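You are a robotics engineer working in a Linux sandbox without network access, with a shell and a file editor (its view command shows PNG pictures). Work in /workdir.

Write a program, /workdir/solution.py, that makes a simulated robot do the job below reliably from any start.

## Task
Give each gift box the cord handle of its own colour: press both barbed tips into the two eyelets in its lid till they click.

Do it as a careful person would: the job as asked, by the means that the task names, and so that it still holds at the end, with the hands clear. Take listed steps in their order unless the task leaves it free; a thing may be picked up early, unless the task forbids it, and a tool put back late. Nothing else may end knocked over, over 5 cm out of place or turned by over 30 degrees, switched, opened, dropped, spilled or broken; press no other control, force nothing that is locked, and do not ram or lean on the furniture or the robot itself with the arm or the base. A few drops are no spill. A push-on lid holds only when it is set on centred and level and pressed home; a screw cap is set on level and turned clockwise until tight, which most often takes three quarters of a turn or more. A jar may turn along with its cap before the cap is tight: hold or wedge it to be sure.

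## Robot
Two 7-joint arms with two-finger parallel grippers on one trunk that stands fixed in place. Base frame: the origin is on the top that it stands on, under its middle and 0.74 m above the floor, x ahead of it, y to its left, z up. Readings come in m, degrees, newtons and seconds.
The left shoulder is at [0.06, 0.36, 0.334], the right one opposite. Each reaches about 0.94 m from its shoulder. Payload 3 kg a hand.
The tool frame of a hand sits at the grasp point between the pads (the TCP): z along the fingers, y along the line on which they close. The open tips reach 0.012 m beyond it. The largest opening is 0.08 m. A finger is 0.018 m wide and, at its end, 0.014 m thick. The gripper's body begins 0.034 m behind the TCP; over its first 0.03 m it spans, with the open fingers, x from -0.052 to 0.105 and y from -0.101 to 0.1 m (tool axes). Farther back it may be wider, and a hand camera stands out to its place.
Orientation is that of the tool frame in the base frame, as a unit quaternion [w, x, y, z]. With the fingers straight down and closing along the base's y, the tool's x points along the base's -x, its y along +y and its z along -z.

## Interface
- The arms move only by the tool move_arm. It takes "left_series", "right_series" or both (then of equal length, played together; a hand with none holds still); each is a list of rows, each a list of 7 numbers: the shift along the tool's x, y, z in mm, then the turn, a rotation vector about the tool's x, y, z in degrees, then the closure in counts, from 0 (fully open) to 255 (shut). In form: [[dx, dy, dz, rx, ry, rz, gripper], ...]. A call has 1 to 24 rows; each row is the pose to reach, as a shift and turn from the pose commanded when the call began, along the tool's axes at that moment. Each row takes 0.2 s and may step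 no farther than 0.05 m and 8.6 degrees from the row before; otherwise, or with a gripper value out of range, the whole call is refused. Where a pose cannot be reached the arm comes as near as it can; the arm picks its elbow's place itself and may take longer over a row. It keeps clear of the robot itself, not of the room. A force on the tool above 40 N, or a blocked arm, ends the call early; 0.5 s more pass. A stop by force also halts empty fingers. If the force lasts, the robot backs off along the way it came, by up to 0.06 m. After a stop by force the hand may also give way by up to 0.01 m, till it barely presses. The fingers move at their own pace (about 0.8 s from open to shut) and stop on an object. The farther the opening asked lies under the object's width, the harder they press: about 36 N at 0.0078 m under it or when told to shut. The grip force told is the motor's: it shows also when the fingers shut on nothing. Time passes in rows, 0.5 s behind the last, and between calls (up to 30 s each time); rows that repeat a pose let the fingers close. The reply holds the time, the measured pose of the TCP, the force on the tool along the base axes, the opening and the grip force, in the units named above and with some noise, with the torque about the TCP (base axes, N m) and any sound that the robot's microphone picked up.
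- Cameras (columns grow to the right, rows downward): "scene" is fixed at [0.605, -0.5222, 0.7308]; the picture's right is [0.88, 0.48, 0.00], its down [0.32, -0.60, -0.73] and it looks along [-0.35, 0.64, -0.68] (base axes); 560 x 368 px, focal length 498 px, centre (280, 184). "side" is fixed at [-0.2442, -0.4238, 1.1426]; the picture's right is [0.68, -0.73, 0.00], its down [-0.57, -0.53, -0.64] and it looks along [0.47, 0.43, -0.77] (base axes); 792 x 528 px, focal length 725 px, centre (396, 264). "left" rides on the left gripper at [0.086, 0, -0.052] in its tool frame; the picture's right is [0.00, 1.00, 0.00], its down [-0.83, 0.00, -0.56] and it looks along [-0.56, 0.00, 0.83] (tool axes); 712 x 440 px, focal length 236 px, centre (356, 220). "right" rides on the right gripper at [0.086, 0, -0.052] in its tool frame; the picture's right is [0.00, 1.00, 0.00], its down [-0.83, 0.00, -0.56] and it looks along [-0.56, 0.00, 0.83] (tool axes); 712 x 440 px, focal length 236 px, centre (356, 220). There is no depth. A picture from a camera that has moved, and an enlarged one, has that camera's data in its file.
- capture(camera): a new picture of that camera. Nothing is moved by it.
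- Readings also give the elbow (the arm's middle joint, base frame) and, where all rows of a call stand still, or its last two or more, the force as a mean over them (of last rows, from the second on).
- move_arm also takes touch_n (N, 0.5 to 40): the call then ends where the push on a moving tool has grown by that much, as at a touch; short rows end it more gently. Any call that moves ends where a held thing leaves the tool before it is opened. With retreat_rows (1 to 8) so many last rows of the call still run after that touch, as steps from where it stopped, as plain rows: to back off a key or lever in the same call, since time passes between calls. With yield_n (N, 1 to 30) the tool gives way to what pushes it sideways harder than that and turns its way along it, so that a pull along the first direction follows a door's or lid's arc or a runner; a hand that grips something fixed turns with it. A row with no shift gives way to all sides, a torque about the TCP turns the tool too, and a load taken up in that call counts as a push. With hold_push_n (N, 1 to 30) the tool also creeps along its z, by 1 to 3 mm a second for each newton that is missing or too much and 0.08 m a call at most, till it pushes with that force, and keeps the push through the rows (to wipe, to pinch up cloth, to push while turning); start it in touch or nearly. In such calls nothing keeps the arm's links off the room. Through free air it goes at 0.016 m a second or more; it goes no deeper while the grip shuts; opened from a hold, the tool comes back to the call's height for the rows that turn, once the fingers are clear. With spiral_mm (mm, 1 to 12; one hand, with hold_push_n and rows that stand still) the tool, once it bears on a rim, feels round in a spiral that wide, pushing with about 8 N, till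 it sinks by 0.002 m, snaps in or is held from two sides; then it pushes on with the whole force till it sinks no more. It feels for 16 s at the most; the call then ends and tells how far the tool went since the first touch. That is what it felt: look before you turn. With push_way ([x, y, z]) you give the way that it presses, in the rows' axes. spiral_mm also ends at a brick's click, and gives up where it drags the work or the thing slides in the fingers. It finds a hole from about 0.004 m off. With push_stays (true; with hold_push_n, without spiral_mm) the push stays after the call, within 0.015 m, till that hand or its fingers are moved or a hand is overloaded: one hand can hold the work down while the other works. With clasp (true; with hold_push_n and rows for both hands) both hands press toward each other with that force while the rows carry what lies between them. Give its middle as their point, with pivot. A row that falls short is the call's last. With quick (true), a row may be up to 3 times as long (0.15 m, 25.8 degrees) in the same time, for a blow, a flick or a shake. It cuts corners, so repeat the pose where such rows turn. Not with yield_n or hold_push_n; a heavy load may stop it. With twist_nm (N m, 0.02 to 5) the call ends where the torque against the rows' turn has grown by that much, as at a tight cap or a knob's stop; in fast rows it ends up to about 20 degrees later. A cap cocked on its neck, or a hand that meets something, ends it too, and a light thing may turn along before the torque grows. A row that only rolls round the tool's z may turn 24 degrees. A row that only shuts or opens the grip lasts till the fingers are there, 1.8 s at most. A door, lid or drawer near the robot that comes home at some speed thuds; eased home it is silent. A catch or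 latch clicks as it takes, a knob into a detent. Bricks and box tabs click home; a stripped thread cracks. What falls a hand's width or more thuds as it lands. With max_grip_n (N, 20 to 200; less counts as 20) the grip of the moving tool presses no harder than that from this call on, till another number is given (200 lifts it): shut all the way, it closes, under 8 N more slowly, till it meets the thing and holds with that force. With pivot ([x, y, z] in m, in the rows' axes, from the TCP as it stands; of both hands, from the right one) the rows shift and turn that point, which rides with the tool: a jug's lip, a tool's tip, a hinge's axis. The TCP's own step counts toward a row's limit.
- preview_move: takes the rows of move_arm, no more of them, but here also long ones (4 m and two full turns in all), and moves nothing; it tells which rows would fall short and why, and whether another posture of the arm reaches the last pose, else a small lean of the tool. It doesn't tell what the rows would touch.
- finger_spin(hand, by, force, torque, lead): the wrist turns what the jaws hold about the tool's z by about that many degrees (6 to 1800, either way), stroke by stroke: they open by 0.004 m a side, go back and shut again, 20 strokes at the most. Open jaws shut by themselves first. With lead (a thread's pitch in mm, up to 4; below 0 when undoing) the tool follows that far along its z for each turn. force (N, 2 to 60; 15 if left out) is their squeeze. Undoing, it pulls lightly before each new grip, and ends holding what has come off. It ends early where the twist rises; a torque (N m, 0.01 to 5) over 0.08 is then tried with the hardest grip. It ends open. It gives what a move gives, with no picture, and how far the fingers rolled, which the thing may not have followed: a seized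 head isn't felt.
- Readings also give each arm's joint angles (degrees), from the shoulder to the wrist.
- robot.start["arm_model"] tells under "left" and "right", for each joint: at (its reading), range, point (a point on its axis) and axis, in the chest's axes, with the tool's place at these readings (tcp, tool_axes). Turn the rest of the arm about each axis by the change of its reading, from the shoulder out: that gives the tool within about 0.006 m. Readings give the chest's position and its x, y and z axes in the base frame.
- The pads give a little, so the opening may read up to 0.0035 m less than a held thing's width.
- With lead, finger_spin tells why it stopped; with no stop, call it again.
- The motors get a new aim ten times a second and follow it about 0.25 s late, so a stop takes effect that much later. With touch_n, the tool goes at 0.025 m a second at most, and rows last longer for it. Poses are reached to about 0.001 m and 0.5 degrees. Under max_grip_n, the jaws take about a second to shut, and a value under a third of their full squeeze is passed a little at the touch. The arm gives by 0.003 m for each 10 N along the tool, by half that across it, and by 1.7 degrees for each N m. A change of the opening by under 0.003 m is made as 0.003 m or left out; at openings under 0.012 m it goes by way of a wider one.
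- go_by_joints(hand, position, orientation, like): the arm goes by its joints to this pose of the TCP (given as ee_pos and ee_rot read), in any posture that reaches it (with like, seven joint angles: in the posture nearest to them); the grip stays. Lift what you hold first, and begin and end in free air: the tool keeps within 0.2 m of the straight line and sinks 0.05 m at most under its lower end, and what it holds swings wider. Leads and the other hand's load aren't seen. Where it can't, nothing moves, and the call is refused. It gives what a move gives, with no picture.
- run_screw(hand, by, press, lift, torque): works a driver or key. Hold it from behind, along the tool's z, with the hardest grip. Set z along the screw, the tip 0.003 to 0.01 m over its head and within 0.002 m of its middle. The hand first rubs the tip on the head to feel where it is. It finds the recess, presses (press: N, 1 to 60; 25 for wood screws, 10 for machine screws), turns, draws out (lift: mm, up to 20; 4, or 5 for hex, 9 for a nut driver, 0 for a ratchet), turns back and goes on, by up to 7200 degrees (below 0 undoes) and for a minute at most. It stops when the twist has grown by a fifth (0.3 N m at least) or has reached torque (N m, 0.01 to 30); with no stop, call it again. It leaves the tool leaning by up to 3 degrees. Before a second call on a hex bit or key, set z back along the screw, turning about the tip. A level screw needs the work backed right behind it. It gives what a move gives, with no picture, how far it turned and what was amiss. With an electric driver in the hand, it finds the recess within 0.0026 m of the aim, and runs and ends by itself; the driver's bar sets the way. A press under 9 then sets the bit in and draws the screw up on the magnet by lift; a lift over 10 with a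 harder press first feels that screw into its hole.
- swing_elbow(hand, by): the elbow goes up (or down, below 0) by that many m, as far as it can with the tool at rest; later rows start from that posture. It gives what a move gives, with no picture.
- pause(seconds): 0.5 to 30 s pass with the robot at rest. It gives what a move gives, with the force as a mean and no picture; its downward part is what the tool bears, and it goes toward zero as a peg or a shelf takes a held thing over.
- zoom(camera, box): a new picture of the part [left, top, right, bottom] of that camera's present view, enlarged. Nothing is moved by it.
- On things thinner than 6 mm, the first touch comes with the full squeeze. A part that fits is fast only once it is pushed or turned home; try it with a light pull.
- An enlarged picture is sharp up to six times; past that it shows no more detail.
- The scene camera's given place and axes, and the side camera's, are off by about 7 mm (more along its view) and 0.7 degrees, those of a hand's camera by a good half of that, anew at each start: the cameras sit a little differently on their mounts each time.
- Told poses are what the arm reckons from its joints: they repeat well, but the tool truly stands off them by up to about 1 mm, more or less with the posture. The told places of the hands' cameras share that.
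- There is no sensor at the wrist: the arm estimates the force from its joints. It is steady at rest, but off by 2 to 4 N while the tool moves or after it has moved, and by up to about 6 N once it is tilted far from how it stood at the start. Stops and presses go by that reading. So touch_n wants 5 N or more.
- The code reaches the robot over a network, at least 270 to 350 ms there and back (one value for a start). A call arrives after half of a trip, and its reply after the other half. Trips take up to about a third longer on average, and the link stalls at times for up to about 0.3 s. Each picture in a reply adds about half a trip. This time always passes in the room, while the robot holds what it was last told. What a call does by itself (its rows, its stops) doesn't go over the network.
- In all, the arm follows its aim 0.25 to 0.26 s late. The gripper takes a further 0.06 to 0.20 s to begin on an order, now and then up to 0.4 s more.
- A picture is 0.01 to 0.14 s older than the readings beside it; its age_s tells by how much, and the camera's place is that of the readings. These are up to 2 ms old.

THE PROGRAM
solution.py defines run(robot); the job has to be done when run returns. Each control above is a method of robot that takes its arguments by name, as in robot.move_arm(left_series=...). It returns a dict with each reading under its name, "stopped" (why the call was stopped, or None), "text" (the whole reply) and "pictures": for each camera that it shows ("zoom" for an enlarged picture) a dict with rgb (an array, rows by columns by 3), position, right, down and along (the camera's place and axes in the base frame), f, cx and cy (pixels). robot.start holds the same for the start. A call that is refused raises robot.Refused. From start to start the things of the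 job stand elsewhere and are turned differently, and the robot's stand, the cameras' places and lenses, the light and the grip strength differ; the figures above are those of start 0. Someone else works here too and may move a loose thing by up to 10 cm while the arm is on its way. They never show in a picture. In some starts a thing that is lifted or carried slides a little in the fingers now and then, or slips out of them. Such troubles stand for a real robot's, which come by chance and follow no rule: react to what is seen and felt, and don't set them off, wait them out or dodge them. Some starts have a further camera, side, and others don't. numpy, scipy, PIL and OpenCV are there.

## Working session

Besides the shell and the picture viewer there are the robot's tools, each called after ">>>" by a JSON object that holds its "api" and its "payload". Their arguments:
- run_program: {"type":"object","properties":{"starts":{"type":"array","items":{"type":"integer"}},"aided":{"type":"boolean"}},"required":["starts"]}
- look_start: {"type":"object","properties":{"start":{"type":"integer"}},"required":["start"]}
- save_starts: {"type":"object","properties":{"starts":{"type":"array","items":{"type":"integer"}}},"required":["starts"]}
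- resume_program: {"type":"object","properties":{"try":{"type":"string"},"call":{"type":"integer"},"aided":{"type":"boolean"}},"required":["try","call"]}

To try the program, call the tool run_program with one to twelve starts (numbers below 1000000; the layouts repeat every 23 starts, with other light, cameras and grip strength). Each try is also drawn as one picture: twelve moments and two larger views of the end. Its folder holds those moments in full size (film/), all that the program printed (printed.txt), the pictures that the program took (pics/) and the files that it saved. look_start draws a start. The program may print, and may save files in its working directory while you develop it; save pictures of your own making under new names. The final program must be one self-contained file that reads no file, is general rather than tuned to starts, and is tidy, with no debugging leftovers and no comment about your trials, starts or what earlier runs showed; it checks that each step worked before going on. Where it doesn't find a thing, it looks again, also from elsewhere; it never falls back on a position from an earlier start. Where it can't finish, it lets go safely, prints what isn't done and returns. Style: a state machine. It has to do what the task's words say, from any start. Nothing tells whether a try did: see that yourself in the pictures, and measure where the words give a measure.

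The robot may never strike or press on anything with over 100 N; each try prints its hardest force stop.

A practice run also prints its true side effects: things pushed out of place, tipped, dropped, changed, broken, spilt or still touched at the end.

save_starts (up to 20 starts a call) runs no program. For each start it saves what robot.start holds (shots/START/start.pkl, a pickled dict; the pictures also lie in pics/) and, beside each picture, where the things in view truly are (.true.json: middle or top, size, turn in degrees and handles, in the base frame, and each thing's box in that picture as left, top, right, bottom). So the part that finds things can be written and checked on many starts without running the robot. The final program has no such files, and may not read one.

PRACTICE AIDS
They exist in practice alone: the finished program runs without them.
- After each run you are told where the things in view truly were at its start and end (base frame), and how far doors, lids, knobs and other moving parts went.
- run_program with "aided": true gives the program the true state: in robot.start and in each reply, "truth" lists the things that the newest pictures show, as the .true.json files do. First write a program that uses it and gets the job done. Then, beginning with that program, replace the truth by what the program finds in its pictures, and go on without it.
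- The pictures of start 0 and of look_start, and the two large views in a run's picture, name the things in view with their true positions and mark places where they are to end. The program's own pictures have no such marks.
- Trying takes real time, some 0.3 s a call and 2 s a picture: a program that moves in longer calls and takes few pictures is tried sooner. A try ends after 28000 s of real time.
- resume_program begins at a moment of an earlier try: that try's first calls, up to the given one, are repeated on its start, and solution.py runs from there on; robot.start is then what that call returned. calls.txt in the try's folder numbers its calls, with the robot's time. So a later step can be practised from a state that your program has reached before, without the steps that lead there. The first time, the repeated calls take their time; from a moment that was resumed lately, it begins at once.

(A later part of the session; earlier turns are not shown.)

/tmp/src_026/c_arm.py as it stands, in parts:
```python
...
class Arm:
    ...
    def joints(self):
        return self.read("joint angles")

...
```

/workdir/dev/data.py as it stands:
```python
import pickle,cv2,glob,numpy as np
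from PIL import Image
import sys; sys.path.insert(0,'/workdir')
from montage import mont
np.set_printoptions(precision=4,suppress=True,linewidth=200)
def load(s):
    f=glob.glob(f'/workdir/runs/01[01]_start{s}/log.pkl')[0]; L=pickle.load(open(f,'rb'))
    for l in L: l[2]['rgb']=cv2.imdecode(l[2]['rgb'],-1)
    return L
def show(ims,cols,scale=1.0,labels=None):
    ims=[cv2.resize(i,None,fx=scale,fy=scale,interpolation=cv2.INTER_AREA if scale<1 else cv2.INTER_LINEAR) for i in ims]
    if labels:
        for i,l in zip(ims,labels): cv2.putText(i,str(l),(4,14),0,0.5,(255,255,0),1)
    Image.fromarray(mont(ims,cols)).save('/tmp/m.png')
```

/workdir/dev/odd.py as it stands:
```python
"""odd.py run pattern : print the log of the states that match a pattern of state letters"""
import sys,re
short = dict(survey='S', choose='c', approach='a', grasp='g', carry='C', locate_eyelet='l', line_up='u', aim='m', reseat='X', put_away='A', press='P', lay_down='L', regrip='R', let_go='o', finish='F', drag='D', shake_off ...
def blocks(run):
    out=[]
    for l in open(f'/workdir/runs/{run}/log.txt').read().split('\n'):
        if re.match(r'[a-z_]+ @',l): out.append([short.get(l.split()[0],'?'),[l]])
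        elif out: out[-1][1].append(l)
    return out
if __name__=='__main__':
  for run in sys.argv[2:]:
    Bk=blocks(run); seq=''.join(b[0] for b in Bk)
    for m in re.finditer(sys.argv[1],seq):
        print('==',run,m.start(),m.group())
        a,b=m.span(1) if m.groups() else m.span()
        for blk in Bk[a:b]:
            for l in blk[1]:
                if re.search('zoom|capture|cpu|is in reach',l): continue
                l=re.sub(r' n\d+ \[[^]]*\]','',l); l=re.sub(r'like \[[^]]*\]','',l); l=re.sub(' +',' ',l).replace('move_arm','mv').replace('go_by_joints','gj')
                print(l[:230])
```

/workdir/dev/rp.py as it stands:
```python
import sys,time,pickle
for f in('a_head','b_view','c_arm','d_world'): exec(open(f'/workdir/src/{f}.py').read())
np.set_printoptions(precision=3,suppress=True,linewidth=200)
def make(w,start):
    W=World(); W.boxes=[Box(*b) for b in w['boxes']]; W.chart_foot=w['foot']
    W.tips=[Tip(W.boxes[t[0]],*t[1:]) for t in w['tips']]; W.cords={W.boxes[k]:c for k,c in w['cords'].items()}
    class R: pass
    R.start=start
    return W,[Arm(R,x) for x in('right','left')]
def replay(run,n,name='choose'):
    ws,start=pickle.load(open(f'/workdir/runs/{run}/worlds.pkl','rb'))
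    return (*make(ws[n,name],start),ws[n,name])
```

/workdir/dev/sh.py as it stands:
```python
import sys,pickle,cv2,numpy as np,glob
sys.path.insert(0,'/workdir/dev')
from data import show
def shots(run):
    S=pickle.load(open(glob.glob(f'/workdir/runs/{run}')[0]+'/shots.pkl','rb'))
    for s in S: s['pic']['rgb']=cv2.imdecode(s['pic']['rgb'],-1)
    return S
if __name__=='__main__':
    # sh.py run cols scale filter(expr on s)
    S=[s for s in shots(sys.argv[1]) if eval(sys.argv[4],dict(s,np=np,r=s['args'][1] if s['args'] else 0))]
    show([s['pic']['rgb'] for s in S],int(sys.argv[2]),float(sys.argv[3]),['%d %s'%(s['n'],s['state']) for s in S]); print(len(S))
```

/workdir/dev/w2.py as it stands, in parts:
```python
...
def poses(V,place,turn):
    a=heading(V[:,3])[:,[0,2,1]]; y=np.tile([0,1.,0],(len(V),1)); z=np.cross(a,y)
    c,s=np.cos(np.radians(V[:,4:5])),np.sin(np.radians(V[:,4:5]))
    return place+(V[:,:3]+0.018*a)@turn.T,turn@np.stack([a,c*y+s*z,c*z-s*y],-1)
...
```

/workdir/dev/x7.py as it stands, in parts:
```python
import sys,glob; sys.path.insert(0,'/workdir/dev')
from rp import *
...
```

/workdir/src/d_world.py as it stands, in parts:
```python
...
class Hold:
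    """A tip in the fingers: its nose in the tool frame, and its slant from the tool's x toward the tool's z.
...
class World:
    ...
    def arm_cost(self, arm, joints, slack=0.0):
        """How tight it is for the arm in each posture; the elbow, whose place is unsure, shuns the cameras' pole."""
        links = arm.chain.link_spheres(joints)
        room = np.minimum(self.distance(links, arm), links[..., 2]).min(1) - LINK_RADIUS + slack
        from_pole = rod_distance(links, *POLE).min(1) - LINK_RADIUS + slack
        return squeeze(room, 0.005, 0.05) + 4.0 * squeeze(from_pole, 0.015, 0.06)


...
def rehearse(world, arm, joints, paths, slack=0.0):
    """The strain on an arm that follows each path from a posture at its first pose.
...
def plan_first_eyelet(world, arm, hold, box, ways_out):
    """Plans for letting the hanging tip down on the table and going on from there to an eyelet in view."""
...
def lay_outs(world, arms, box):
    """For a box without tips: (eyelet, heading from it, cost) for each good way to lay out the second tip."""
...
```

>>> {"api": "run_program", "payload": {"starts": [115,116,117,118,119,120,121,122,123,124,125,126], "aided": true}}

```text
start 115: the program ran to its end; ended at 542 s after 307 calls; force stops 0; side effects: none; picture: runs/027_start115/film.png
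truly, at the start (base frame, m): purple cord handle middle [0.228, 0.011, 0.003]; purple cord tip middle [0.293, 0.051, 0.007], turned -81.0 degrees; purple cord tip middle [0.302, -0.008, 0.007], turned -81.0 degrees; pink cord handle middle [0.237, -0.12, 0.003]; pink cord tip middle [0.296, -0.073, 0.007], turned -75.0 degrees; pink cord tip middle [0.312, -0.131, 0.007], turned -75.0 degrees; green cord handle middle [0.24, 0.313, 0.003]; green cord tip middle [0.316, 0.306, 0.007], turned -118.0 degrees; green cord tip middle [0.288, 0.253, 0.007], turned -118.0 degrees; handle chart middle [0.613, 0.127, 0.113], turned -92.0 degrees; purple cord spool middle [0.635, 0.53, 0.045], turned -90.0 degrees; purple gift box middle [0.449, 0.237, 0.03], turned -78.0 degrees; pink gift box middle [0.435, 0.044, 0.03], turned -84.0 degrees; green gift box middle [0.445, -0.124, 0.03], turned -117.0 degrees
truly, at the end (base frame, m): purple cord handle middle [0.461, 0.245, 0.076]; purple cord tip middle [0.442, 0.272, 0.066], turned 130.0 degrees; purple cord tip middle [0.456, 0.201, 0.066], turned 43.0 degrees; pink cord handle middle [0.438, 0.037, 0.074]; pink cord tip middle [0.439, 0.008, 0.066], turned -138.0 degrees; pink cord tip middle [0.431, 0.08, 0.066], turned 30.0 degrees; green cord handle middle [0.466, -0.115, 0.072]; green cord tip middle [0.461, -0.092, 0.066], turned 84.0 degrees; green cord tip middle [0.428, -0.156, 0.066], turned 166.0 degrees
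542 s ScagClumPo ScagClumPo ScagClumPo ScagClumPo ScagCLRgClumPo ScagCLRgClumPo SF [2, 2, 2]

start 116: the program ran to its end; ended at 544 s after 293 calls; force stops 0; side effects: none; picture: runs/027_start116/film.png
truly, at the start (base frame, m): purple cord handle middle [0.247, -0.017, 0.003]; purple cord tip middle [0.319, -0.015, 0.007], turned -107.0 degrees; purple cord tip middle [0.301, -0.074, 0.006], turned -107.0 degrees; pink cord handle middle [0.2, -0.2, 0.003]; pink cord tip middle [0.245, -0.138, 0.007], turned -59.0 degrees; pink cord tip middle [0.275, -0.19, 0.007], turned -59.0 degrees; green cord handle middle [0.174, -0.031, 0.003]; green cord tip middle [0.213, 0.034, 0.006], turned -59.0 degrees; green cord tip middle [0.243, -0.012, 0.007], turned -66.0 degrees; green gift box middle [0.451, -0.275, 0.03], turned -104.0 degrees; handle chart middle [0.616, -0.128, 0.113], turned -93.0 degrees; green webbing roll middle [0.625, -0.53, 0.013], turned -90.0 degrees; purple gift box middle [0.422, 0.1, 0.03], turned -62.0 degrees; purple cord spool middle [0.635, 0.38, 0.045], turned -90.0 degrees; pink gift box middle [0.414, -0.056, 0.03], turned -79.0 degrees
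truly, at the end (base frame, m): purple cord handle middle [0.424, 0.066, 0.074]; purple cord tip middle [0.439, 0.068, 0.066], turned 52.0 degrees; purple cord tip middle [0.405, 0.132, 0.066], turned -63.0 degrees; pink cord handle middle [0.424, -0.036, 0.072]; pink cord tip middle [0.407, -0.02, 0.066], turned 53.0 degrees; pink cord tip middle [0.421, -0.091, 0.066], turned -116.0 degrees; green cord handle middle [0.467, -0.279, 0.075]; green cord tip middle [0.46, -0.24, 0.066], turned 161.0 degrees; green cord tip middle [0.442, -0.31, 0.066], turned 47.0 degrees
543 s ScagCLRgClumPo ScagClumPo ScagClumPo ScagClumPo ScagClumPo ScagClumPo SF [2, 2, 2]

start 117: the program ran to its end; ended at 521 s after 310 calls; force stops 0; side effects: none; picture: runs/027_start117/film.png
truly, at the start (base frame, m): purple cord handle middle [0.226, -0.042, 0.003]; purple cord tip middle [0.286, 0.004, 0.007], turned -76.0 degrees; purple cord tip middle [0.301, -0.054, 0.007], turned -76.0 degrees; pink cord handle middle [0.263, -0.128, 0.003]; pink cord tip middle [0.334, -0.102, 0.007], turned -94.0 degrees; pink cord tip middle [0.331, -0.162, 0.007], turned -94.0 degrees; green cord handle middle [0.213, 0.154, 0.003]; green cord tip middle [0.281, 0.187, 0.007], turned -87.0 degrees; green cord tip middle [0.284, 0.127, 0.007], turned -87.0 degrees; handle chart middle [0.623, 0.034, 0.113], turned -93.0 degrees; green gift box middle [0.438, -0.129, 0.03], turned -106.0 degrees; purple cord spool middle [0.635, 0.48, 0.045], turned -90.0 degrees; purple gift box middle [0.468, 0.207, 0.03], turned -95.0 degrees; green webbing roll middle [0.625, -0.43, 0.013], turned -90.0 degrees; pink gift box middle [0.43, 0.049, 0.03], turned -108.0 degrees
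truly, at the end (base frame, m): purple cord handle middle [0.466, 0.206, 0.075]; purple cord tip middle [0.464, 0.171, 0.066], turned -177.0 degrees; purple cord tip middle [0.471, 0.242, 0.066], turned 36.0 degrees; pink cord handle middle [0.461, 0.049, 0.064]; pink cord tip middle [0.418, 0.015, 0.066], turned 159.0 degrees; pink cord tip middle [0.44, 0.083, 0.066], turned -37.0 degrees; green cord handle middle [0.469, -0.128, 0.063]; green cord tip middle [0.448, -0.095, 0.066], turned 174.0 degrees; green cord tip middle [0.428, -0.164, 0.066], turned -178.0 degrees
521 s ScagClumPo ScagClumPo ScagCLRgClumPo ScagCLRgClumPo ScagClumPo ScagClumPo SF [2, 2, 2]

start 118: the program ran to its end; ended at 736 s after 391 calls; force stops 0; side effects: none; picture: runs/027_start118/film.png
truly, at the start (base frame, m): purple cord handle middle [0.209, 0.035, 0.003]; purple cord tip middle [0.265, 0.085, 0.007], turned -72.0 degrees; purple cord tip middle [0.284, 0.029, 0.007], turned -72.0 degrees; pink cord handle middle [0.202, -0.114, 0.003]; pink cord tip middle [0.278, -0.105, 0.007], turned -106.0 degrees; pink cord tip middle [0.261, -0.162, 0.007], turned -106.0 degrees; green cord handle middle [0.189, 0.175, 0.003]; green cord tip middle [0.262, 0.195, 0.007], turned -99.0 degrees; green cord tip middle [0.253, 0.135, 0.007], turned -99.0 degrees; handle chart middle [0.61, -0.008, 0.113], turned -87.0 degrees; purple cord spool middle [0.635, 0.48, 0.045], turned -90.0 degrees; pink gift box middle [0.416, 0.037, 0.03], turned -120.0 degrees; green gift box middle [0.425, -0.196, 0.03], turned -94.0 degrees; purple gift box middle [0.44, 0.228, 0.03], turned -110.0 degrees
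truly, at the end (base frame, m): purple cord handle middle [0.473, 0.227, 0.065]; purple cord tip middle [0.452, 0.263, 0.066], turned 61.0 degrees; purple cord tip middle [0.427, 0.195, 0.066], turned 158.0 degrees; pink cord handle middle [0.449, 0.038, 0.064]; pink cord tip middle [0.399, 0.009, 0.066], turned 50.0 degrees; pink cord tip middle [0.434, 0.072, 0.066], turned 17.0 degrees; green cord handle middle [0.456, -0.194, 0.062]; green cord tip middle [0.427, -0.16, 0.066], turned -165.0 degrees; green cord tip middle [0.423, -0.232, 0.066], turned 159.0 degrees
735 s ScagCo ScagClumPo ScagClumPo ScagClumPo ScagClumPo Scao Scao Scao Scao ScagCLo ScagClumPo ScagCLRgClumPo SF [2, 2, 2]

start 119: the program ran to its end; ended at 588 s after 315 calls; force stops 0; side effects: none; picture: runs/027_start119/film.png
truly, at the start (base frame, m): purple cord handle middle [0.278, -0.085, 0.003]; purple cord tip middle [0.343, -0.045, 0.007], turned -82.0 degrees; purple cord tip middle [0.351, -0.105, 0.007], turned -82.0 degrees; pink cord handle middle [0.226, -0.205, 0.003]; pink cord tip middle [0.284, -0.156, 0.007], turned -72.0 degrees; pink cord tip middle [0.302, -0.213, 0.007], turned -72.0 degrees; green cord handle middle [0.181, 0.021, 0.003]; green cord tip middle [0.254, 0.043, 0.007], turned -96.0 degrees; green cord tip middle [0.247, -0.017, 0.007], turned -96.0 degrees; green webbing roll middle [0.625, -0.53, 0.013], turned -90.0 degrees; green gift box middle [0.432, -0.234, 0.03], turned -76.0 degrees; purple gift box middle [0.421, 0.095, 0.03], turned -95.0 degrees; handle chart middle [0.617, -0.124, 0.113], turned -94.0 degrees; pink gift box middle [0.431, -0.077, 0.03], turned -92.0 degrees; purple cord spool middle [0.635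, 0.38, 0.045], turned -90.0 degrees
truly, at the end (base frame, m): purple cord handle middle [0.441, 0.101, 0.072]; purple cord tip middle [0.424, 0.13, 0.066], turned 12.0 degrees; purple cord tip middle [0.418, 0.059, 0.066], turned 37.0 degrees; pink cord handle middle [0.447, -0.074, 0.075]; pink cord tip middle [0.432, -0.041, 0.066], turned 84.0 degrees; pink cord tip middle [0.43, -0.113, 0.066], turned 63.0 degrees; green cord handle middle [0.463, -0.227, 0.063]; green cord tip middle [0.441, -0.269, 0.066], turned 132.0 degrees; green cord tip middle [0.423, -0.199, 0.066], turned -18.0 degrees
588 s ScagClumPo ScagClumPo ScacagCLRgClumPo ScagCLRgClumPo ScagClumPo ScagClumPo SF [2, 2, 2]

start 120: the program ran to its end; ended at 679 s after 414 calls; force stops 1, the hardest at 40 N; side effects: none; picture: runs/027_start120/film.png
truly, at the start (base frame, m): purple cord handle middle [0.163, -0.056, 0.003]; purple cord tip middle [0.212, 0.002, 0.007], turned -64.0 degrees; purple cord tip middle [0.238, -0.052, 0.007], turned -64.0 degrees; pink cord handle middle [0.032, -0.139, 0.003]; pink cord tip middle [0.1, -0.106, 0.007], turned -88.0 degrees; pink cord tip middle [0.102, -0.166, 0.007], turned -88.0 degrees; green cord handle middle [0.13, 0.116, 0.003]; green cord tip middle [0.167, 0.183, 0.007], turned -52.0 degrees; green cord tip middle [0.204, 0.136, 0.007], turned -52.0 degrees; handle chart middle [0.527, 0.024, 0.113], turned -89.0 degrees; purple cord spool middle [0.535, 0.43, 0.045], turned -90.0 degrees; purple gift box middle [0.317, 0.124, 0.03], turned -87.0 degrees; green webbing roll middle [0.525, -0.48, 0.013], turned -90.0 degrees; pink gift box middle [0.347, -0.05, 0.03], turned -106.0 degrees; green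 gift box middle [0.338, -0.206, 0.03], turned -83.0 degrees
truly, at the end (base frame, m): purple cord handle middle [0.333, 0.129, 0.079]; purple cord tip middle [0.316, 0.16, 0.066], turned 114.0 degrees; purple cord tip middle [0.319, 0.088, 0.066], turned 161.0 degrees; pink cord handle middle [0.331, -0.07, 0.079]; pink cord tip middle [0.337, -0.084, 0.066], turned 43.0 degrees; pink cord tip middle [0.356, -0.015, 0.066], turned -13.0 degrees; green cord handle middle [0.351, -0.205, 0.073]; green cord tip middle [0.342, -0.241, 0.066], turned 73.0 degrees; green cord tip middle [0.334, -0.17, 0.066], turned 86.0 degrees
679 s ScagClumPo ScagClumPo ScagCLRgClumPo ScagCLRgClumPo ScagCCLRgCCLRgCClumPo ScagCLRgClumPo SF [2, 2, 2]

start 121: the program ran to its end; ended at 994 s after 497 calls; force stops 0; side effects: none; picture: runs/027_start121/film.png
truly, at the start (base frame, m): purple cord handle middle [0.263, -0.09, 0.003]; purple cord tip middle [0.338, -0.092, 0.007], turned -115.0 degrees; purple cord tip middle [0.313, -0.146, 0.007], turned -115.0 degrees; pink cord handle middle [0.137, -0.154, 0.003]; pink cord tip middle [0.208, -0.126, 0.007], turned -92.0 degrees; pink cord tip middle [0.206, -0.186, 0.007], turned -92.0 degrees; green cord handle middle [0.257, 0.071, 0.003]; green cord tip middle [0.331, 0.086, 0.007], turned -102.0 degrees; green cord tip middle [0.319, 0.027, 0.007], turned -102.0 degrees; green gift box middle [0.406, -0.279, 0.03], turned -93.0 degrees; handle chart middle [0.618, 0.012, 0.113], turned -92.0 degrees; purple gift box middle [0.449, 0.097, 0.03], turned -68.0 degrees; pink gift box middle [0.439, -0.093, 0.03], turned -71.0 degrees; purple cord spool middle [0.635, 0.38, 0.045], turned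 -90.0 degrees; green webbing roll middle [0.625, -0.53, 0.013], turned -90.0 degrees
truly, at the end (base frame, m): purple cord handle middle [0.459, 0.108, 0.075]; purple cord tip middle [0.436, 0.13, 0.066], turned -178.0 degrees; purple cord tip middle [0.462, 0.063, 0.066], turned 62.0 degrees; pink cord handle middle [0.455, -0.095, 0.074]; pink cord tip middle [0.428, -0.059, 0.066], turned -177.0 degrees; pink cord tip middle [0.451, -0.127, 0.066], turned -5.0 degrees; green cord handle middle [0.412, -0.28, 0.073]; green cord tip middle [0.405, -0.318, 0.066], turned -142.0 degrees; green cord tip middle [0.406, -0.246, 0.066], turned 131.0 degrees
994 s ScagClumPXPo ScagCLRgClumPo ScagClClumPo ScagCLRgClumPo ScagCCLRgCCLRgCCLRgCCLRgCCLRgCCLRgCCLRgCCLRgClumPXPo ScagCLRgClumPo SF [2, 2, 2]

start 122: the program ran to its end; ended at 547 s after 317 calls; force stops 0; side effects: none; picture: runs/027_start122/film.png
truly, at the start (base frame, m): purple cord handle middle [0.292, 0.016, 0.003]; purple cord tip middle [0.339, 0.076, 0.007], turned -62.0 degrees; purple cord tip middle [0.368, 0.023, 0.007], turned -62.0 degrees; pink cord handle middle [0.258, -0.194, 0.003]; pink cord tip middle [0.307, -0.135, 0.007], turned -63.0 degrees; pink cord tip middle [0.334, -0.189, 0.007], turned -63.0 degrees; green cord handle middle [0.136, 0.13, 0.003]; green cord tip middle [0.211, 0.143, 0.007], turned -104.0 degrees; green cord tip middle [0.197, 0.084, 0.007], turned -104.0 degrees; purple cord spool middle [0.635, 0.48, 0.045], turned -90.0 degrees; handle chart middle [0.624, 0.035, 0.113], turned -91.0 degrees; purple gift box middle [0.422, 0.166, 0.03], turned -99.0 degrees; green gift box middle [0.429, -0.172, 0.03], turned -111.0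 degrees; pink gift box middle [0.456, 0.008, 0.03], turned -94.0 degrees; green webbing roll middle [0.625, -0.43, 0.013], turned -90.0 degrees
truly, at the end (base frame, m): purple cord handle middle [0.454, 0.166, 0.063]; purple cord tip middle [0.416, 0.131, 0.066], turned 161.0 degrees; purple cord tip middle [0.428, 0.202, 0.066], turned -63.0 degrees; pink cord handle middle [0.472, 0.004, 0.076]; pink cord tip middle [0.454, -0.028, 0.066], turned 18.0 degrees; pink cord tip middle [0.459, 0.044, 0.066], turned -16.0 degrees; green cord handle middle [0.42, -0.191, 0.074]; green cord tip middle [0.442, -0.139, 0.066], turned 96.0 degrees; green cord tip middle [0.416, -0.206, 0.066], turned -3.0 degrees
547 s ScagClumPXPo ScagClumPo ScagClumPo ScagClumPo ScagCLRgClumPo ScagCLRgClumPo SF [2, 2, 2]

start 123: the program ran to its end; ended at 763 s after 424 calls; force stops 0; side effects: none; picture: runs/027_start123/film.png
truly, at the start (base frame, m): purple cord handle middle [0.135, -0.011, 0.003]; purple cord tip middle [0.197, 0.039, 0.006], turned -80.0 degrees; purple cord tip middle [0.208, -0.025, 0.006], turned -81.0 degrees; pink cord handle middle [0.093, -0.055, 0.003]; pink cord tip middle [0.153, -0.003, 0.006], turned -61.0 degrees; pink cord tip middle [0.164, -0.059, 0.006], turned -70.0 degrees; green cord handle middle [0.179, 0.12, 0.003]; green cord tip middle [0.242, 0.163, 0.007], turned -79.0 degrees; green cord tip middle [0.253, 0.104, 0.007], turned -79.0 degrees; handle chart middle [0.524, 0.123, 0.113], turned -89.0 degrees; purple cord spool middle [0.535, 0.53, 0.045], turned -90.0 degrees; green gift box middle [0.328, -0.054, 0.03], turned -86.0 degrees; pink gift box middle [0.345, 0.085, 0.03], turned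 -90.0 degrees; purple gift box middle [0.352, 0.25, 0.03], turned -96.0 degrees; green webbing roll middle [0.525, -0.38, 0.013], turned -90.0 degrees
truly, at the end (base frame, m): purple cord handle middle [0.385, 0.26, 0.063]; purple cord tip middle [0.355, 0.286, 0.066], turned -162.0 degrees; purple cord tip middle [0.348, 0.214, 0.066], turned 63.0 degrees; pink cord handle middle [0.361, 0.088, 0.075]; pink cord tip middle [0.346, 0.049, 0.066], turned 18.0 degrees; pink cord tip middle [0.345, 0.121, 0.066], turned 28.0 degrees; green cord handle middle [0.315, -0.065, 0.073]; green cord tip middle [0.33, -0.09, 0.066], turned -122.0 degrees; green cord tip middle [0.325, -0.018, 0.066], turned 53.0 degrees
763 s ScagClumPo ScagCLRgClCLRgClumPo ScagCLRgCClumPo Scao Scao ScaScagCLRgClumPo ScagCLRgClumPo ScagCLRgClumPo SF [2, 2, 2]

start 124: the program ran to its end; ended at 551 s after 317 calls; force stops 1, the hardest at 40 N; side effects: none; picture: runs/027_start124/film.png
truly, at the start (base frame, m): purple cord handle middle [0.32, -0.095, 0.003]; purple cord tip middle [0.377, -0.045, 0.007], turned -72.0 degrees; purple cord tip middle [0.395, -0.102, 0.007], turned -72.0 degrees; pink cord handle middle [0.195, -0.179, 0.003]; pink cord tip middle [0.247, -0.124, 0.007], turned -66.0 degrees; pink cord tip middle [0.271, -0.179, 0.007], turned -66.0 degrees; green cord handle middle [0.154, 0.114, 0.003]; green cord tip middle [0.229, 0.104, 0.007], turned -120.0 degrees; green cord tip middle [0.199, 0.053, 0.007], turned -120.0 degrees; purple gift box middle [0.45, 0.166, 0.03], turned -116.0 degrees; handle chart middle [0.618, 0.031, 0.113], turned -90.0 degrees; pink gift box middle [0.453, -0.005, 0.03], turned -93.0 degrees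; purple cord spool middle [0.635, 0.43, 0.045], turned -90.0 degrees; green webbing roll middle [0.625, -0.48, 0.013], turned -90.0 degrees; green gift box middle [0.421, -0.229, 0.03], turned -70.0 degrees
truly, at the end (base frame, m): purple cord handle middle [0.479, 0.157, 0.064]; purple cord tip middle [0.434, 0.133, 0.066], turned 167.0 degrees; purple cord tip middle [0.465, 0.198, 0.066], turned -37.0 degrees; pink cord handle middle [0.466, -0.011, 0.076]; pink cord tip middle [0.451, -0.041, 0.066], turned 63.0 degrees; pink cord tip middle [0.454, 0.031, 0.066], turned -108.0 degrees; green cord handle middle [0.4, -0.237, 0.072]; green cord tip middle [0.433, -0.264, 0.066], turned 178.0 degrees; green cord tip middle [0.409, -0.196, 0.066], turned -47.0 degrees
551 s ScagClumPo ScagClumPo ScagClumPXPo ScagClumPo ScagClumPo ScagCLRgCLRgClumPo SF [2, 2, 2]

start 125: the program ran to its end; ended at 535 s after 315 calls; force stops 0; side effects: none; picture: runs/027_start125/film.png
truly, at the start (base frame, m): purple cord handle middle [0.257, -0.049, 0.003]; purple cord tip middle [0.332, -0.037, 0.007], turned -104.0 degrees; purple cord tip middle [0.318, -0.095, 0.007], turned -104.0 degrees; pink cord handle middle [0.173, -0.149, 0.003]; pink cord tip middle [0.231, -0.099, 0.007], turned -72.0 degrees; pink cord tip middle [0.249, -0.156, 0.007], turned -72.0 degrees; green cord handle middle [0.25, 0.036, 0.003]; green cord tip middle [0.287, 0.102, 0.007], turned -52.0 degrees; green cord tip middle [0.324, 0.055, 0.007], turned -52.0 degrees; green gift box middle [0.468, -0.194, 0.03], turned -94.0 degrees; purple cord spool middle [0.635, 0.43, 0.045], turned -90.0 degrees; purple gift box middle [0.446, 0.182, 0.03], turned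 -118.0 degrees; handle chart middle [0.614, -0.018, 0.113], turned -91.0 degrees; green webbing roll middle [0.625, -0.48, 0.013], turned -90.0 degrees; pink gift box middle [0.427, -0.043, 0.03], turned -112.0 degrees
truly, at the end (base frame, m): purple cord handle middle [0.475, 0.17, 0.062]; purple cord tip middle [0.428, 0.15, 0.066], turned 108.0 degrees; purple cord tip middle [0.462, 0.213, 0.066], turned -77.0 degrees; pink cord handle middle [0.425, -0.041, 0.074]; pink cord tip middle [0.441, -0.01, 0.066], turned 32.0 degrees; pink cord tip middle [0.413, -0.076, 0.066], turned 55.0 degrees; green cord handle middle [0.484, -0.199, 0.076]; green cord tip middle [0.471, -0.158, 0.066], turned 138.0 degrees; green cord tip middle [0.466, -0.23, 0.066], turned 47.0 degrees
535 s ScagClumPo ScagCLRgClumPo ScagClumPo ScagClumPo ScagCClumClumPo ScagClumPo SF [2, 2, 2]

start 126: the program ran to its end; ended at 564 s after 320 calls; force stops 0; side effects: none; picture: runs/027_start126/film.png
truly, at the start (base frame, m): purple cord handle middle [0.265, 0.048, 0.003]; purple cord tip middle [0.339, 0.062, 0.007], turned -102.0 degrees; purple cord tip middle [0.326, 0.003, 0.007], turned -102.0 degrees; pink cord handle middle [0.219, -0.096, 0.003]; pink cord tip middle [0.289, -0.068, 0.007], turned -91.0 degrees; pink cord tip middle [0.288, -0.128, 0.007], turned -91.0 degrees; green cord handle middle [0.187, 0.163, 0.003]; green cord tip middle [0.261, 0.179, 0.007], turned -101.0 degrees; green cord tip middle [0.249, 0.12, 0.007], turned -101.0 degrees; handle chart middle [0.624, 0.049, 0.113], turned -87.0 degrees; green gift box middle [0.447, -0.123, 0.03], turned -80.0 degrees; pink gift box middle [0.46, 0.029, 0.03], turned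 -94.0 degrees; purple gift box middle [0.453, 0.222, 0.03], turned -117.0 degrees; purple cord spool middle [0.635, 0.48, 0.045], turned -90.0 degrees; green webbing roll middle [0.625, -0.43, 0.013], turned -90.0 degrees
truly, at the end (base frame, m): purple cord handle middle [0.459, 0.214, 0.074]; purple cord tip middle [0.437, 0.19, 0.066], turned 101.0 degrees; purple cord tip middle [0.469, 0.254, 0.066], turned -32.0 degrees; pink cord handle middle [0.454, 0.006, 0.073]; pink cord tip middle [0.463, 0.066, 0.066], turned 106.0 degrees; pink cord tip middle [0.458, -0.007, 0.066], turned 45.0 degrees; green cord handle middle [0.476, -0.111, 0.062]; green cord tip middle [0.441, -0.087, 0.066], turned -142.0 degrees; green cord tip middle [0.453, -0.158, 0.066], turned 162.0 degrees
564 s ScagClumPo ScagClumPo ScagClumPo ScagCLRgClumPo ScagCClumPo Scao ScagCLRgClumPo SF [2, 2, 2]
```

```bash
cd /workdir; python dev/odd.py 'Scag(CCLRgC)CLRg' 027_start121 | head -48 | cut -c1-200; grep -h -B3 -A3 "STOPPED" runs/027_start120/log.txt runs/027_start124/log.txt | cut -c1-330
```

```text
== 027_start121 55 ScagCCLRgCCLRg
carry @469.3 #259
 #260 472.9 mv l -> [0.3046 0.0283 0.3415] F [-0.5 -0.4 1.5] w 0.0118 q [ 47. -36. 12. 161. -46. 32. -98.]
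 hold [16.8436 1.6068 27.7523] 42.8 -> [17.113 0.8568 28.081 ] 42.8 y0.0
 #262 479.9 gj l -> [ 0.2039 -0.1878 0.3202] F [0.4 0. 1.3] w 0.0118 q [103. -2. -27. 126. -3. 44. 8.]
 plan left hue 134 cost 4.0 first [ 0.204 -0.188 0.32 -70. 12.187] last [ 0.388 -0.199 0.146 -70. 47.187] about 1
carry @479.9 #262
 #263 480.9 mv l -> [ 0.2041 -0.1875 0.3397] F [ 1.1 -0.2 0.8] w 0.0118 q [103. -3. -27. 124. -4. 47. 8.]
 hold [17.113 0.8568 28.081 ] 42.8 -> [15.9541 0.4899 26.6789] 42.8 y0.4
 plan left hue 134 cost 4.0 first [ 0.204 -0.188 0.32 -70. 12.187] last [ 0.388 -0.199 0.146 -70. 47.187] about 1
lay_down @480.9 #264
 #265 501.7 gj l -> [0.31 0.0041 0.32 ] F [0.5 1. 1.2] w 0.0118 q [ 56. 9. 0. 108. -2. 105. -3.]
 #267 503.9 mv l -> [0.31 0.0043 0.245 ] F [1.5 2. 1.8] w 0.0118 q [ 56. 14. 1. 114. -3. 96. -3.]
 #268 506.3 mv l -> [0.2651 0.082 0.1152] F [1. 1.2 1.3] w 0.0118 q [ 54. 14. 1. 136. -4. 72. -2.]
 #269 508.2 mv l -> [0.2279 0.1439 0.0418] F [0.8 1.2 1.8] w 0.0118 q [ 53. 19. 1. 148. -5. 56. -2.]
 #270 510.1 mv l -> [0.2286 0.1442 0.0169] F [0.7 1. 0.9] w 0.0118 q [ 53. 23. 1. 147. -5. 53. -1.]
 plan left hue 134 cost 3.7 first [ 0.31 0.004 0.32 300. -42.813] last [ 0.23 0.144 0.14 300. -43. ] about 
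regrip @510.1 #270
 #271 511.8 mv l -> [0.2285 0.1443 0.017 ] F [0.8 0.9 1. ] w 0.0176 q [ 53. 23. 1. 147. -5. 53. -1.]
 #272 512.9 mv l -> [0.2299 0.1439 0.018 ] F [1. 1.2 1.3] w 0.0176 q [ 53. 23. 1. 146. -6. 54. -1.]
 tip [0.22 0.16 0.0063] -> along -5.6 side 2.4 turn -1 s1.17
 #274 514.8 mv l -> [0.2299 0.1374 0.0162] F [1.4 1.7 1.4] w 0.0176 q [ 53. 24. 1. 145. -6. 54. -0.]
grasp @514.8 #274
 #275 516.5 mv l -> [0.23 0.1374 0.0162] F [1.3 1.8 1.6] w 0.0111 q [ 53. 24. 1. 145. -6. 54. -0.]
 #276 517.6 mv l -> [0.2298 0.1375 0.0496] F [1.1 1.6 0.7] w 0.0111 q [ 53. 18. 2. 147. -5. 58. -1.]
 hold [15.8546 0. 28.3986] 43.1 -> [14.9728 -0.8196 27.3212] 43.1 y-1.3
carry @517.6 #277
 #278 521.2 mv l -> [0.231 0.1377 0.3406] F [1.2 1. 1.2] w 0.0111 q [ 54. -18. 1. 136. -3. 105. -5.]
 hold [14.9728 -0.8196 27.3212] 43.1 -> [14.9695 -0.2016 27.3182] 43.1 y-1.3
 #280 527.1 gj l -> [ 0.2044 -0.187 0.3197] F [0.2 0.2 1.4] w 0.0111 q [115. -2. -40. 126. -4. 44. 8.]
 plan left hue 134 cost 3.5 first [ 0.205 -0.187 0.32 -70. 11.896] last [ 0.389 -0.198 0.144 -70. 46.896] about 1
    #367 613.1 move_arm l n3 [ -0.7   0.8  74.4  -0.2   0.1   1.7 165.8] -> [ 0.2015 -0.1352  0.0489] F [ 0.7 -0.2 -0.8] w 0.0277 q [ 72.  26.   1. 133.  -1.  22.  58.]
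    #368 613.1 zoom l
    tip [ 0.1835 -0.129   0.0063] -> along 1.8 side -0.3 turn 1 s1.21
    #369 616.2 move_arm l n2 [  1.6   1.1  35.9   0.1  -0.5  -1.4 165.8] -> [ 0.2006 -0.1332  0.0129] F [0.7 0.5 0.7] w 0.0277 q [ 73.  31.   1. 132.  -1.  17.  59.] STOPPED stopped in row 2 (left hand): the force on the tool passed its limit at 40 N (the readings are from after the stop); the commanded pose is now the measured 
  cpu 0.3
grasp @616.2 #369
    #370 618.1 move_arm l n3 [  0.   0.   0.   0.   0.   0. 255.] -> [ 0.2006 -0.1331  0.0129] F [0.8 0.4 0.8] w 0.0113 q [ 73.  31.   1. 132.  -1.  17.  59.]
--
    #149 266.5 move_arm r n2 [  2.3   0.1   2.    0.    0.    0.  255. ] -> [ 0.4381 -0.2742  0.0816] F [-1.   0.1 19.6] w 0.0111 q [ -40.   22.   34.  143.   43.   53. -152.]
    #150 267.7 move_arm r n2 [  2.2   0.2   2.    0.    0.    0.  255. ] -> [ 0.4379 -0.2745  0.0796] F [-0.3 -0.1 23.4] w 0.0112 q [ -40.   22.   34.  143.   43.   52. -152.]
    #151 268.9 move_arm r n2 [  2.3   0.1   2.    0.    0.    0.  255. ] -> [ 0.4379 -0.2746  0.0758] F [-0.6  0.1 18.2] w 0.0112 q [ -39.   23.   34.  143.   42.   52. -152.]
    #152 270.1 move_arm r n2 [  2.2   0.1   2.    0.    0.    0.  255. ] -> [ 0.4383 -0.2748  0.0747] F [ 1.3 -1.  -1.3] w 0.0111 q [ -39.   23.   34.  143.   42.   52. -152.] STOPPED stopped in row 2 (right hand): the force on the tool passed its limit at 40 N (the readings are from after the stop); the commanded pose is now th
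    #153 271.3 move_arm r n2 [ -4.3   0.   -3.5   0.    0.    0.  255. ] -> [ 0.4379 -0.2746  0.0786] F [-0.2 -0.3 -7.9] w 0.0111 q [ -39.   22.   34.  143.   43.   52. -152.]
    TRUTH moved green gift box [ 0.421 -0.229  0.03  -0.07 ] -> [ 0.421 -0.23   0.033 -0.07 ]
  eyelet [ 0.4342 -0.2639  0.0605] felt 0.0605
```

```bash
cd /workdir; python dev/odd.py '(lumPXPo)' 027_start124 | cut -c1-190; grep -A1 preview runs/027_start121/log.txt | grep -v "in reach" | grep preview | head -3
```

```text
== 027_start124 28 lumPXPo
locate_eyelet @244.1 #131
 hold [16.3138 0.363 28.2575] 42.9 -> [16.3233 -0.221 27.6242] 39.1 y0.5
 #135 249.8 mv r -> [ 0.2938 -0.4153 0.2392] F [ 0.1 -0.4 -0.6] w 0.0111 q [ -45. -48. 24. 170. 30. 73. -154.]
 #136 251.5 mv r -> [ 0.3499 -0.3608 0.2282] F [-0.5 0.5 -0.1] w 0.0111 q [ -41. -34. 30. 162. 38. 70. -148.]
 #137 252.9 mv r -> [ 0.3929 -0.3168 0.1946] F [ 0.7 0. -2.2] w 0.0111 q [ -40. -16. 34. 155. 44. 65. -147.]
 #138 254.3 mv r -> [ 0.4297 -0.2794 0.1448] F [ 0.1 0.2 -1.6] w 0.0111 q [ -38. 3. 36. 149. 46. 57. -147.]
 #139 255.5 mv r -> [ 0.4372 -0.2748 0.1194] F [-0.7 0.1 -2.4] w 0.0111 q [ -39. 14. 34. 144. 45. 58. -151.]
 boxes -80 [0.4489 0.1676] 64.5 [1 1] m0; -21 [ 0.4528 -0.0039] 87.3 [0 0] m0; 130 [ 0.4207 -0.2307] 110.2 [0 0] m0
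 eyelet [ 0.4331 -0.2643 0.0605] felt 0.0605
line_up @255.5 #139
 hold [16.3233 -0.221 27.6242] 39.1 -> [15.9281 0.0392 27.14 ] 39.1 y0.2
 boxes -80 [0.4489 0.1676] 64.5 [1 1] m0; -21 [ 0.4528 -0.0039] 87.3 [0 0] m0; 130 [ 0.4207 -0.2307] 110.2 [0 0] m0
 eyelet [ 0.4342 -0.2639 0.0605] felt 0.0605
aim @255.5 #141
 #142 258.3 mv r -> [ 0.4373 -0.2744 0.0952] F [ 1.1 -0.9 -1.7] w 0.0111 q [ -40. 19. 35. 144. 43. 54. -151.]
 hold [15.9281 0.0392 27.14 ] 39.1 -> [16.0177 -0.3749 27.2514] 39.1 y0.5
press @258.3 #143
 #144 260.3 mv r -> [ 0.4375 -0.2748 0.0886] F [ 0.7 0.1 -2. ] w 0.0111 q [ -40. 20. 35. 143. 43. 54. -151.]
 #145 261.6 mv r -> [ 0.4376 -0.2742 0.0873] F [0.6 1.2 1.4] w 0.0111 q [ -40. 21. 35. 143. 43. 53. -151.]
 #146 262.8 mv r -> [ 0.4374 -0.2741 0.0863] F [-0.2 0. 3.7] w 0.0111 q [ -40. 21. 35. 143. 43. 53. -151.]
 #147 264.0 mv r -> [ 0.4375 -0.2742 0.084 ] F [ 0.6 -0.1 4.2] w 0.0111 q [ -40. 21. 35. 143. 43. 53. -151.]
 #148 265.3 mv r -> [ 0.4378 -0.274 0.0825] F [ 0.1 -0.3 9.9] w 0.0111 q [ -40. 22. 34. 143. 43. 53. -151.]
 #149 266.5 mv r -> [ 0.4381 -0.2742 0.0816] F [-1. 0.1 19.6] w 0.0111 q [ -40. 22. 34. 143. 43. 53. -152.]
 #150 267.7 mv r -> [ 0.4379 -0.2745 0.0796] F [-0.3 -0.1 23.4] w 0.0112 q [ -40. 22. 34. 143. 43. 52. -152.]
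 #151 268.9 mv r -> [ 0.4379 -0.2746 0.0758] F [-0.6 0.1 18.2] w 0.0112 q [ -39. 23. 34. 143. 42. 52. -152.]
 #152 270.1 mv r -> [ 0.4383 -0.2748 0.0747] F [ 1.3 -1. -1.3] w 0.0111 q [ -39. 23. 34. 143. 42. 52. -152.] STOPPED stopped in row 2 (right hand): the force on the tool passed its limit at 
 #153 271.3 mv r -> [ 0.4379 -0.2746 0.0786] F [-0.2 -0.3 -7.9] w 0.0111 q [ -39. 22. 34. 143. 43. 52. -152.]
 TRUTH moved green gift box [ 0.421 -0.229 0.03 -0.07 ] -> [ 0.421 -0.23 0.033 -0.07 ]
 eyelet [ 0.4342 -0.2639 0.0605] felt 0.0605
reseat @271.3 #153
 #154 273.4 mv r -> [ 0.4378 -0.2742 0.0786] F [ 0.6 -0.3 -1.8] w 0.0181 q [ -39. 22. 34. 143. 43. 52. -152.]
 TRUTH moved green gift box [ 0.421 -0.23 0.033 -0.07 ] -> [ 0.421 -0.23 0.03 -0.07 ]
 hold [16.0177 -0.3749 27.2514] 39.1 -> [14.6927 -0.2241 25.6134] 39.1 y0.5
 #156 277.0 mv r -> [ 0.4381 -0.2745 0.0843] F [ 1.1 1.3 -2.2] w 0.0181 q [ -40. 22. 34. 143. 43. 54. -152.]
 #157 278.6 mv r -> [ 0.4377 -0.2742 0.0843] F [ 1. 0.6 -2.8] w 0.0109 q [ -40. 22. 35. 143. 43. 53. -152.]
 eyelet [ 0.4341 -0.264 0.0605] felt 0.0605
press @278.6 #157
 #158 279.9 mv r -> [ 0.4378 -0.2743 0.0811] F [-0.9 0.3 6.2] w 0.0109 q [ -40. 22. 34. 143. 43. 53. -152.] <heard: snap>
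 #159 281.1 mv r -> [ 0.4379 -0.2742 0.0809] F [-2.7 1. 15.6] w 0.0109 q [ -40. 23. 34. 143. 43. 53. -152.]
 #160 282.3 mv r -> [ 0.4378 -0.2742 0.081 ] F [1.4 2.3 1.4] w 0.0109 q [ -40. 22. 34. 143. 43. 53. -152.]
 eyelet [ 0.4341 -0.264 0.0605] felt 0.0605
let_go @282.3 #160
 #161 283.9 mv r -> [ 0.4376 -0.2752 0.08 ] F [ 0.6 -0.2 -1.8] w 0.0279 q [ -40. 22. 34. 143. 43. 53. -152.]
 #162 285.9 mv r -> [ 0.4536 -0.3195 0.1427] F [ 2.1 0.3 -2. ] w 0.0279 q [ -44. 13. 33. 140. 40. 66. -149.]
 #163 287.2 mv r -> [ 0.4534 -0.3189 0.2003] F [ 0.4 -0.7 -1.9] w 0.0279 q [ -45. 4. 33. 140. 42. 74. -147.]
```

```bash
cd /workdir; python dev/sh.py 027_start124 3 0.6 "138<n<165"
```

```text
4
```

View /tmp/m.png

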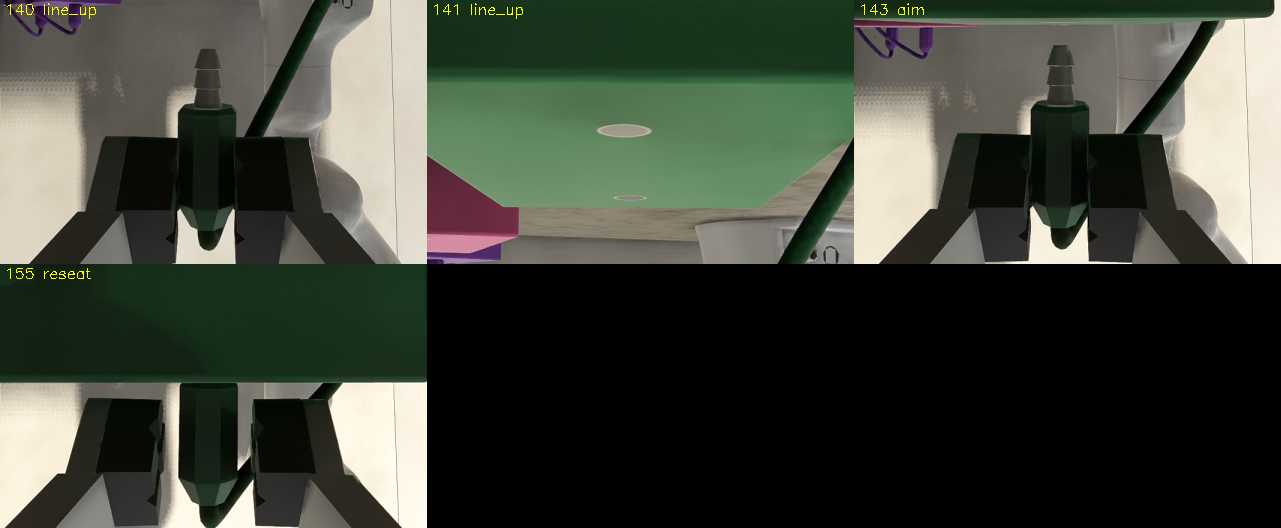

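```bash
cd /workdir; grep -E "#26[1-3] |#280 " runs/027_start121/log.txt | cut -c1-260; cat > /tmp/d.py <<'E'
import sys; sys.path.insert(0,'/workdir/dev')
from rp import *
W,arms,w=replay('027_start121',262,'carry'); arm=arms[w['side']=='left']; box=W.boxes[w['box']]
hold=Hold(np.array([17.113,0.8568,28.081])/1000,42.8)
outs=lay_outs(W,arms,box); print([(a,b,round(c,1)) for a,b,c in outs])
for a in arms:
    P=plan_first_eyelet(W,a,hold,box,outs); print(a.side,len(P))
    for p in P[:8]: print(round(p.cost,1),p.about,p.poses[0],p.poses[-2][3],p.joints[0].round(),p.joints[1].round())
p=plan_first_eyelet(W,arm,hold,box,outs)[0]
q=w['joints'][None]; print(q, arm.chain.low, arm.chain.high)
for k in range(1,len(p.poses)):
    q,s=rehearse(W,arm,q,p.poses[None,k-1:k+1],0.004); print(q.round(),s,W.arm_cost(arm,q,0.004))
E
python /tmp/d.py
```

```text
    #261 472.9 zoom l
    #262 479.9 go_by_joints l like [122.  -2. -46. 126.  -4.  44.   8.] -> [ 0.2039 -0.1878  0.3202] F [0.4 0.  1.3] w 0.0118 q [103.  -2. -27. 126.  -3.  44.   8.]
    #263 480.9 move_arm l n1 [ -4.1   0.  -19.4   0.   -0.   -0.  255. ] -> [ 0.2041 -0.1875  0.3397] F [ 1.1 -0.2  0.8] w 0.0118 q [103.  -3. -27. 124.  -4.  47.   8.]
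    #280 527.1 go_by_joints l like [121.  -2. -46. 126.  -4.  44.   8.] -> [ 0.2044 -0.187   0.3197] F [0.2 0.2 1.4] w 0.0111 q [115.  -2. -40. 126.  -4.  44.   8.]
[(0, 220, np.float64(1.8)), (0, 210, np.float64(1.9)), (0, 230, np.float64(2.0)), (0, 170, np.float64(2.1)), (0, 160, np.float64(2.1)), (0, 240, np.float64(2.2)), (0, 250, np.float64(2.3)), (0, 200, np.float64(2.3)), (0, 180, np.float64(2.4)), (1, 170, np.float64(2.4))]
right 2
4.7 0 [  0.28   -0.444   0.32  205.     12.2  ] 130.0 [  11.  -58.  -22.  162.  -24.   86. -200.] [  18.   15.  -30.  134.   33.   79. -165.]
5.2 0 [  0.256  -0.44    0.32  130.     12.2  ] 130.0 [ 106.   74. -143.  162.   33.  100. -193.] [  54.   34.  -68.  131.   48.   93. -178.]
left 5
3.0 1 [  0.204  -0.188   0.32  -70.     12.2  ] -70.0 [122.  -2. -46. 126.  -4.  44.   8.] [  69.   28.   -6.  111.  136.    9. -139.]
3.2 1 [  0.204  -0.188   0.32  -70.     12.2  ] -70.0 [-13.  32.  96. 123. -43.  55.  35.] [   5.   46.   50.  111. -136.    9.   96.]
4.0 1 [  0.209  -0.186   0.32  -80.     12.2  ] -80.0 [ 96.  -2. -21. 126.   1.  44.  -6.] [  42.   29.   20.  112.  119.    8. -140.]
4.3 1 [  0.209  -0.186   0.32  -80.     12.2  ] -80.0 [-13.  39.  97. 123. -48.  58.  27.] [  -2.   54.   54.  111. -121.    4.   65.]
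8.6 1 [  0.209  -0.186   0.32  -80.     12.2  ] -80.0 [-18.  19.  96. 125. -25.  47.  12.] [ 44.  36.   1. 119. -58. -29.  29.]
[[103.1  -1.9 -27.4 125.9  -3.   43.8   7.6]] [-164.  -99. -164.    6. -164.  -33. -209.] [164.  99. 164. 174. 164. 179. 119.]
[[103.   4. -27. 134.   1.  25.   5.]] [0.] [0.]
[[ 95.  12. -24. 131.  17.  14. -14.]] [0.] [0.]
[[ 67.  21.   3. 125.  46.  -1. -47.]] [0.] [0.]
[[ 30.  41.  43. 113.  58. -19. -79.]] [0.215] [0.]
[[ 19.  56.  55. 113.  44. -31. -79.]] [inf] [0.]
[[ 19.  63.  55. 111.  38. -33. -79.]] [inf] [0.]
[[ 10.  52.  62. 124.  42. -33. -77.]] [inf] [0.]
```

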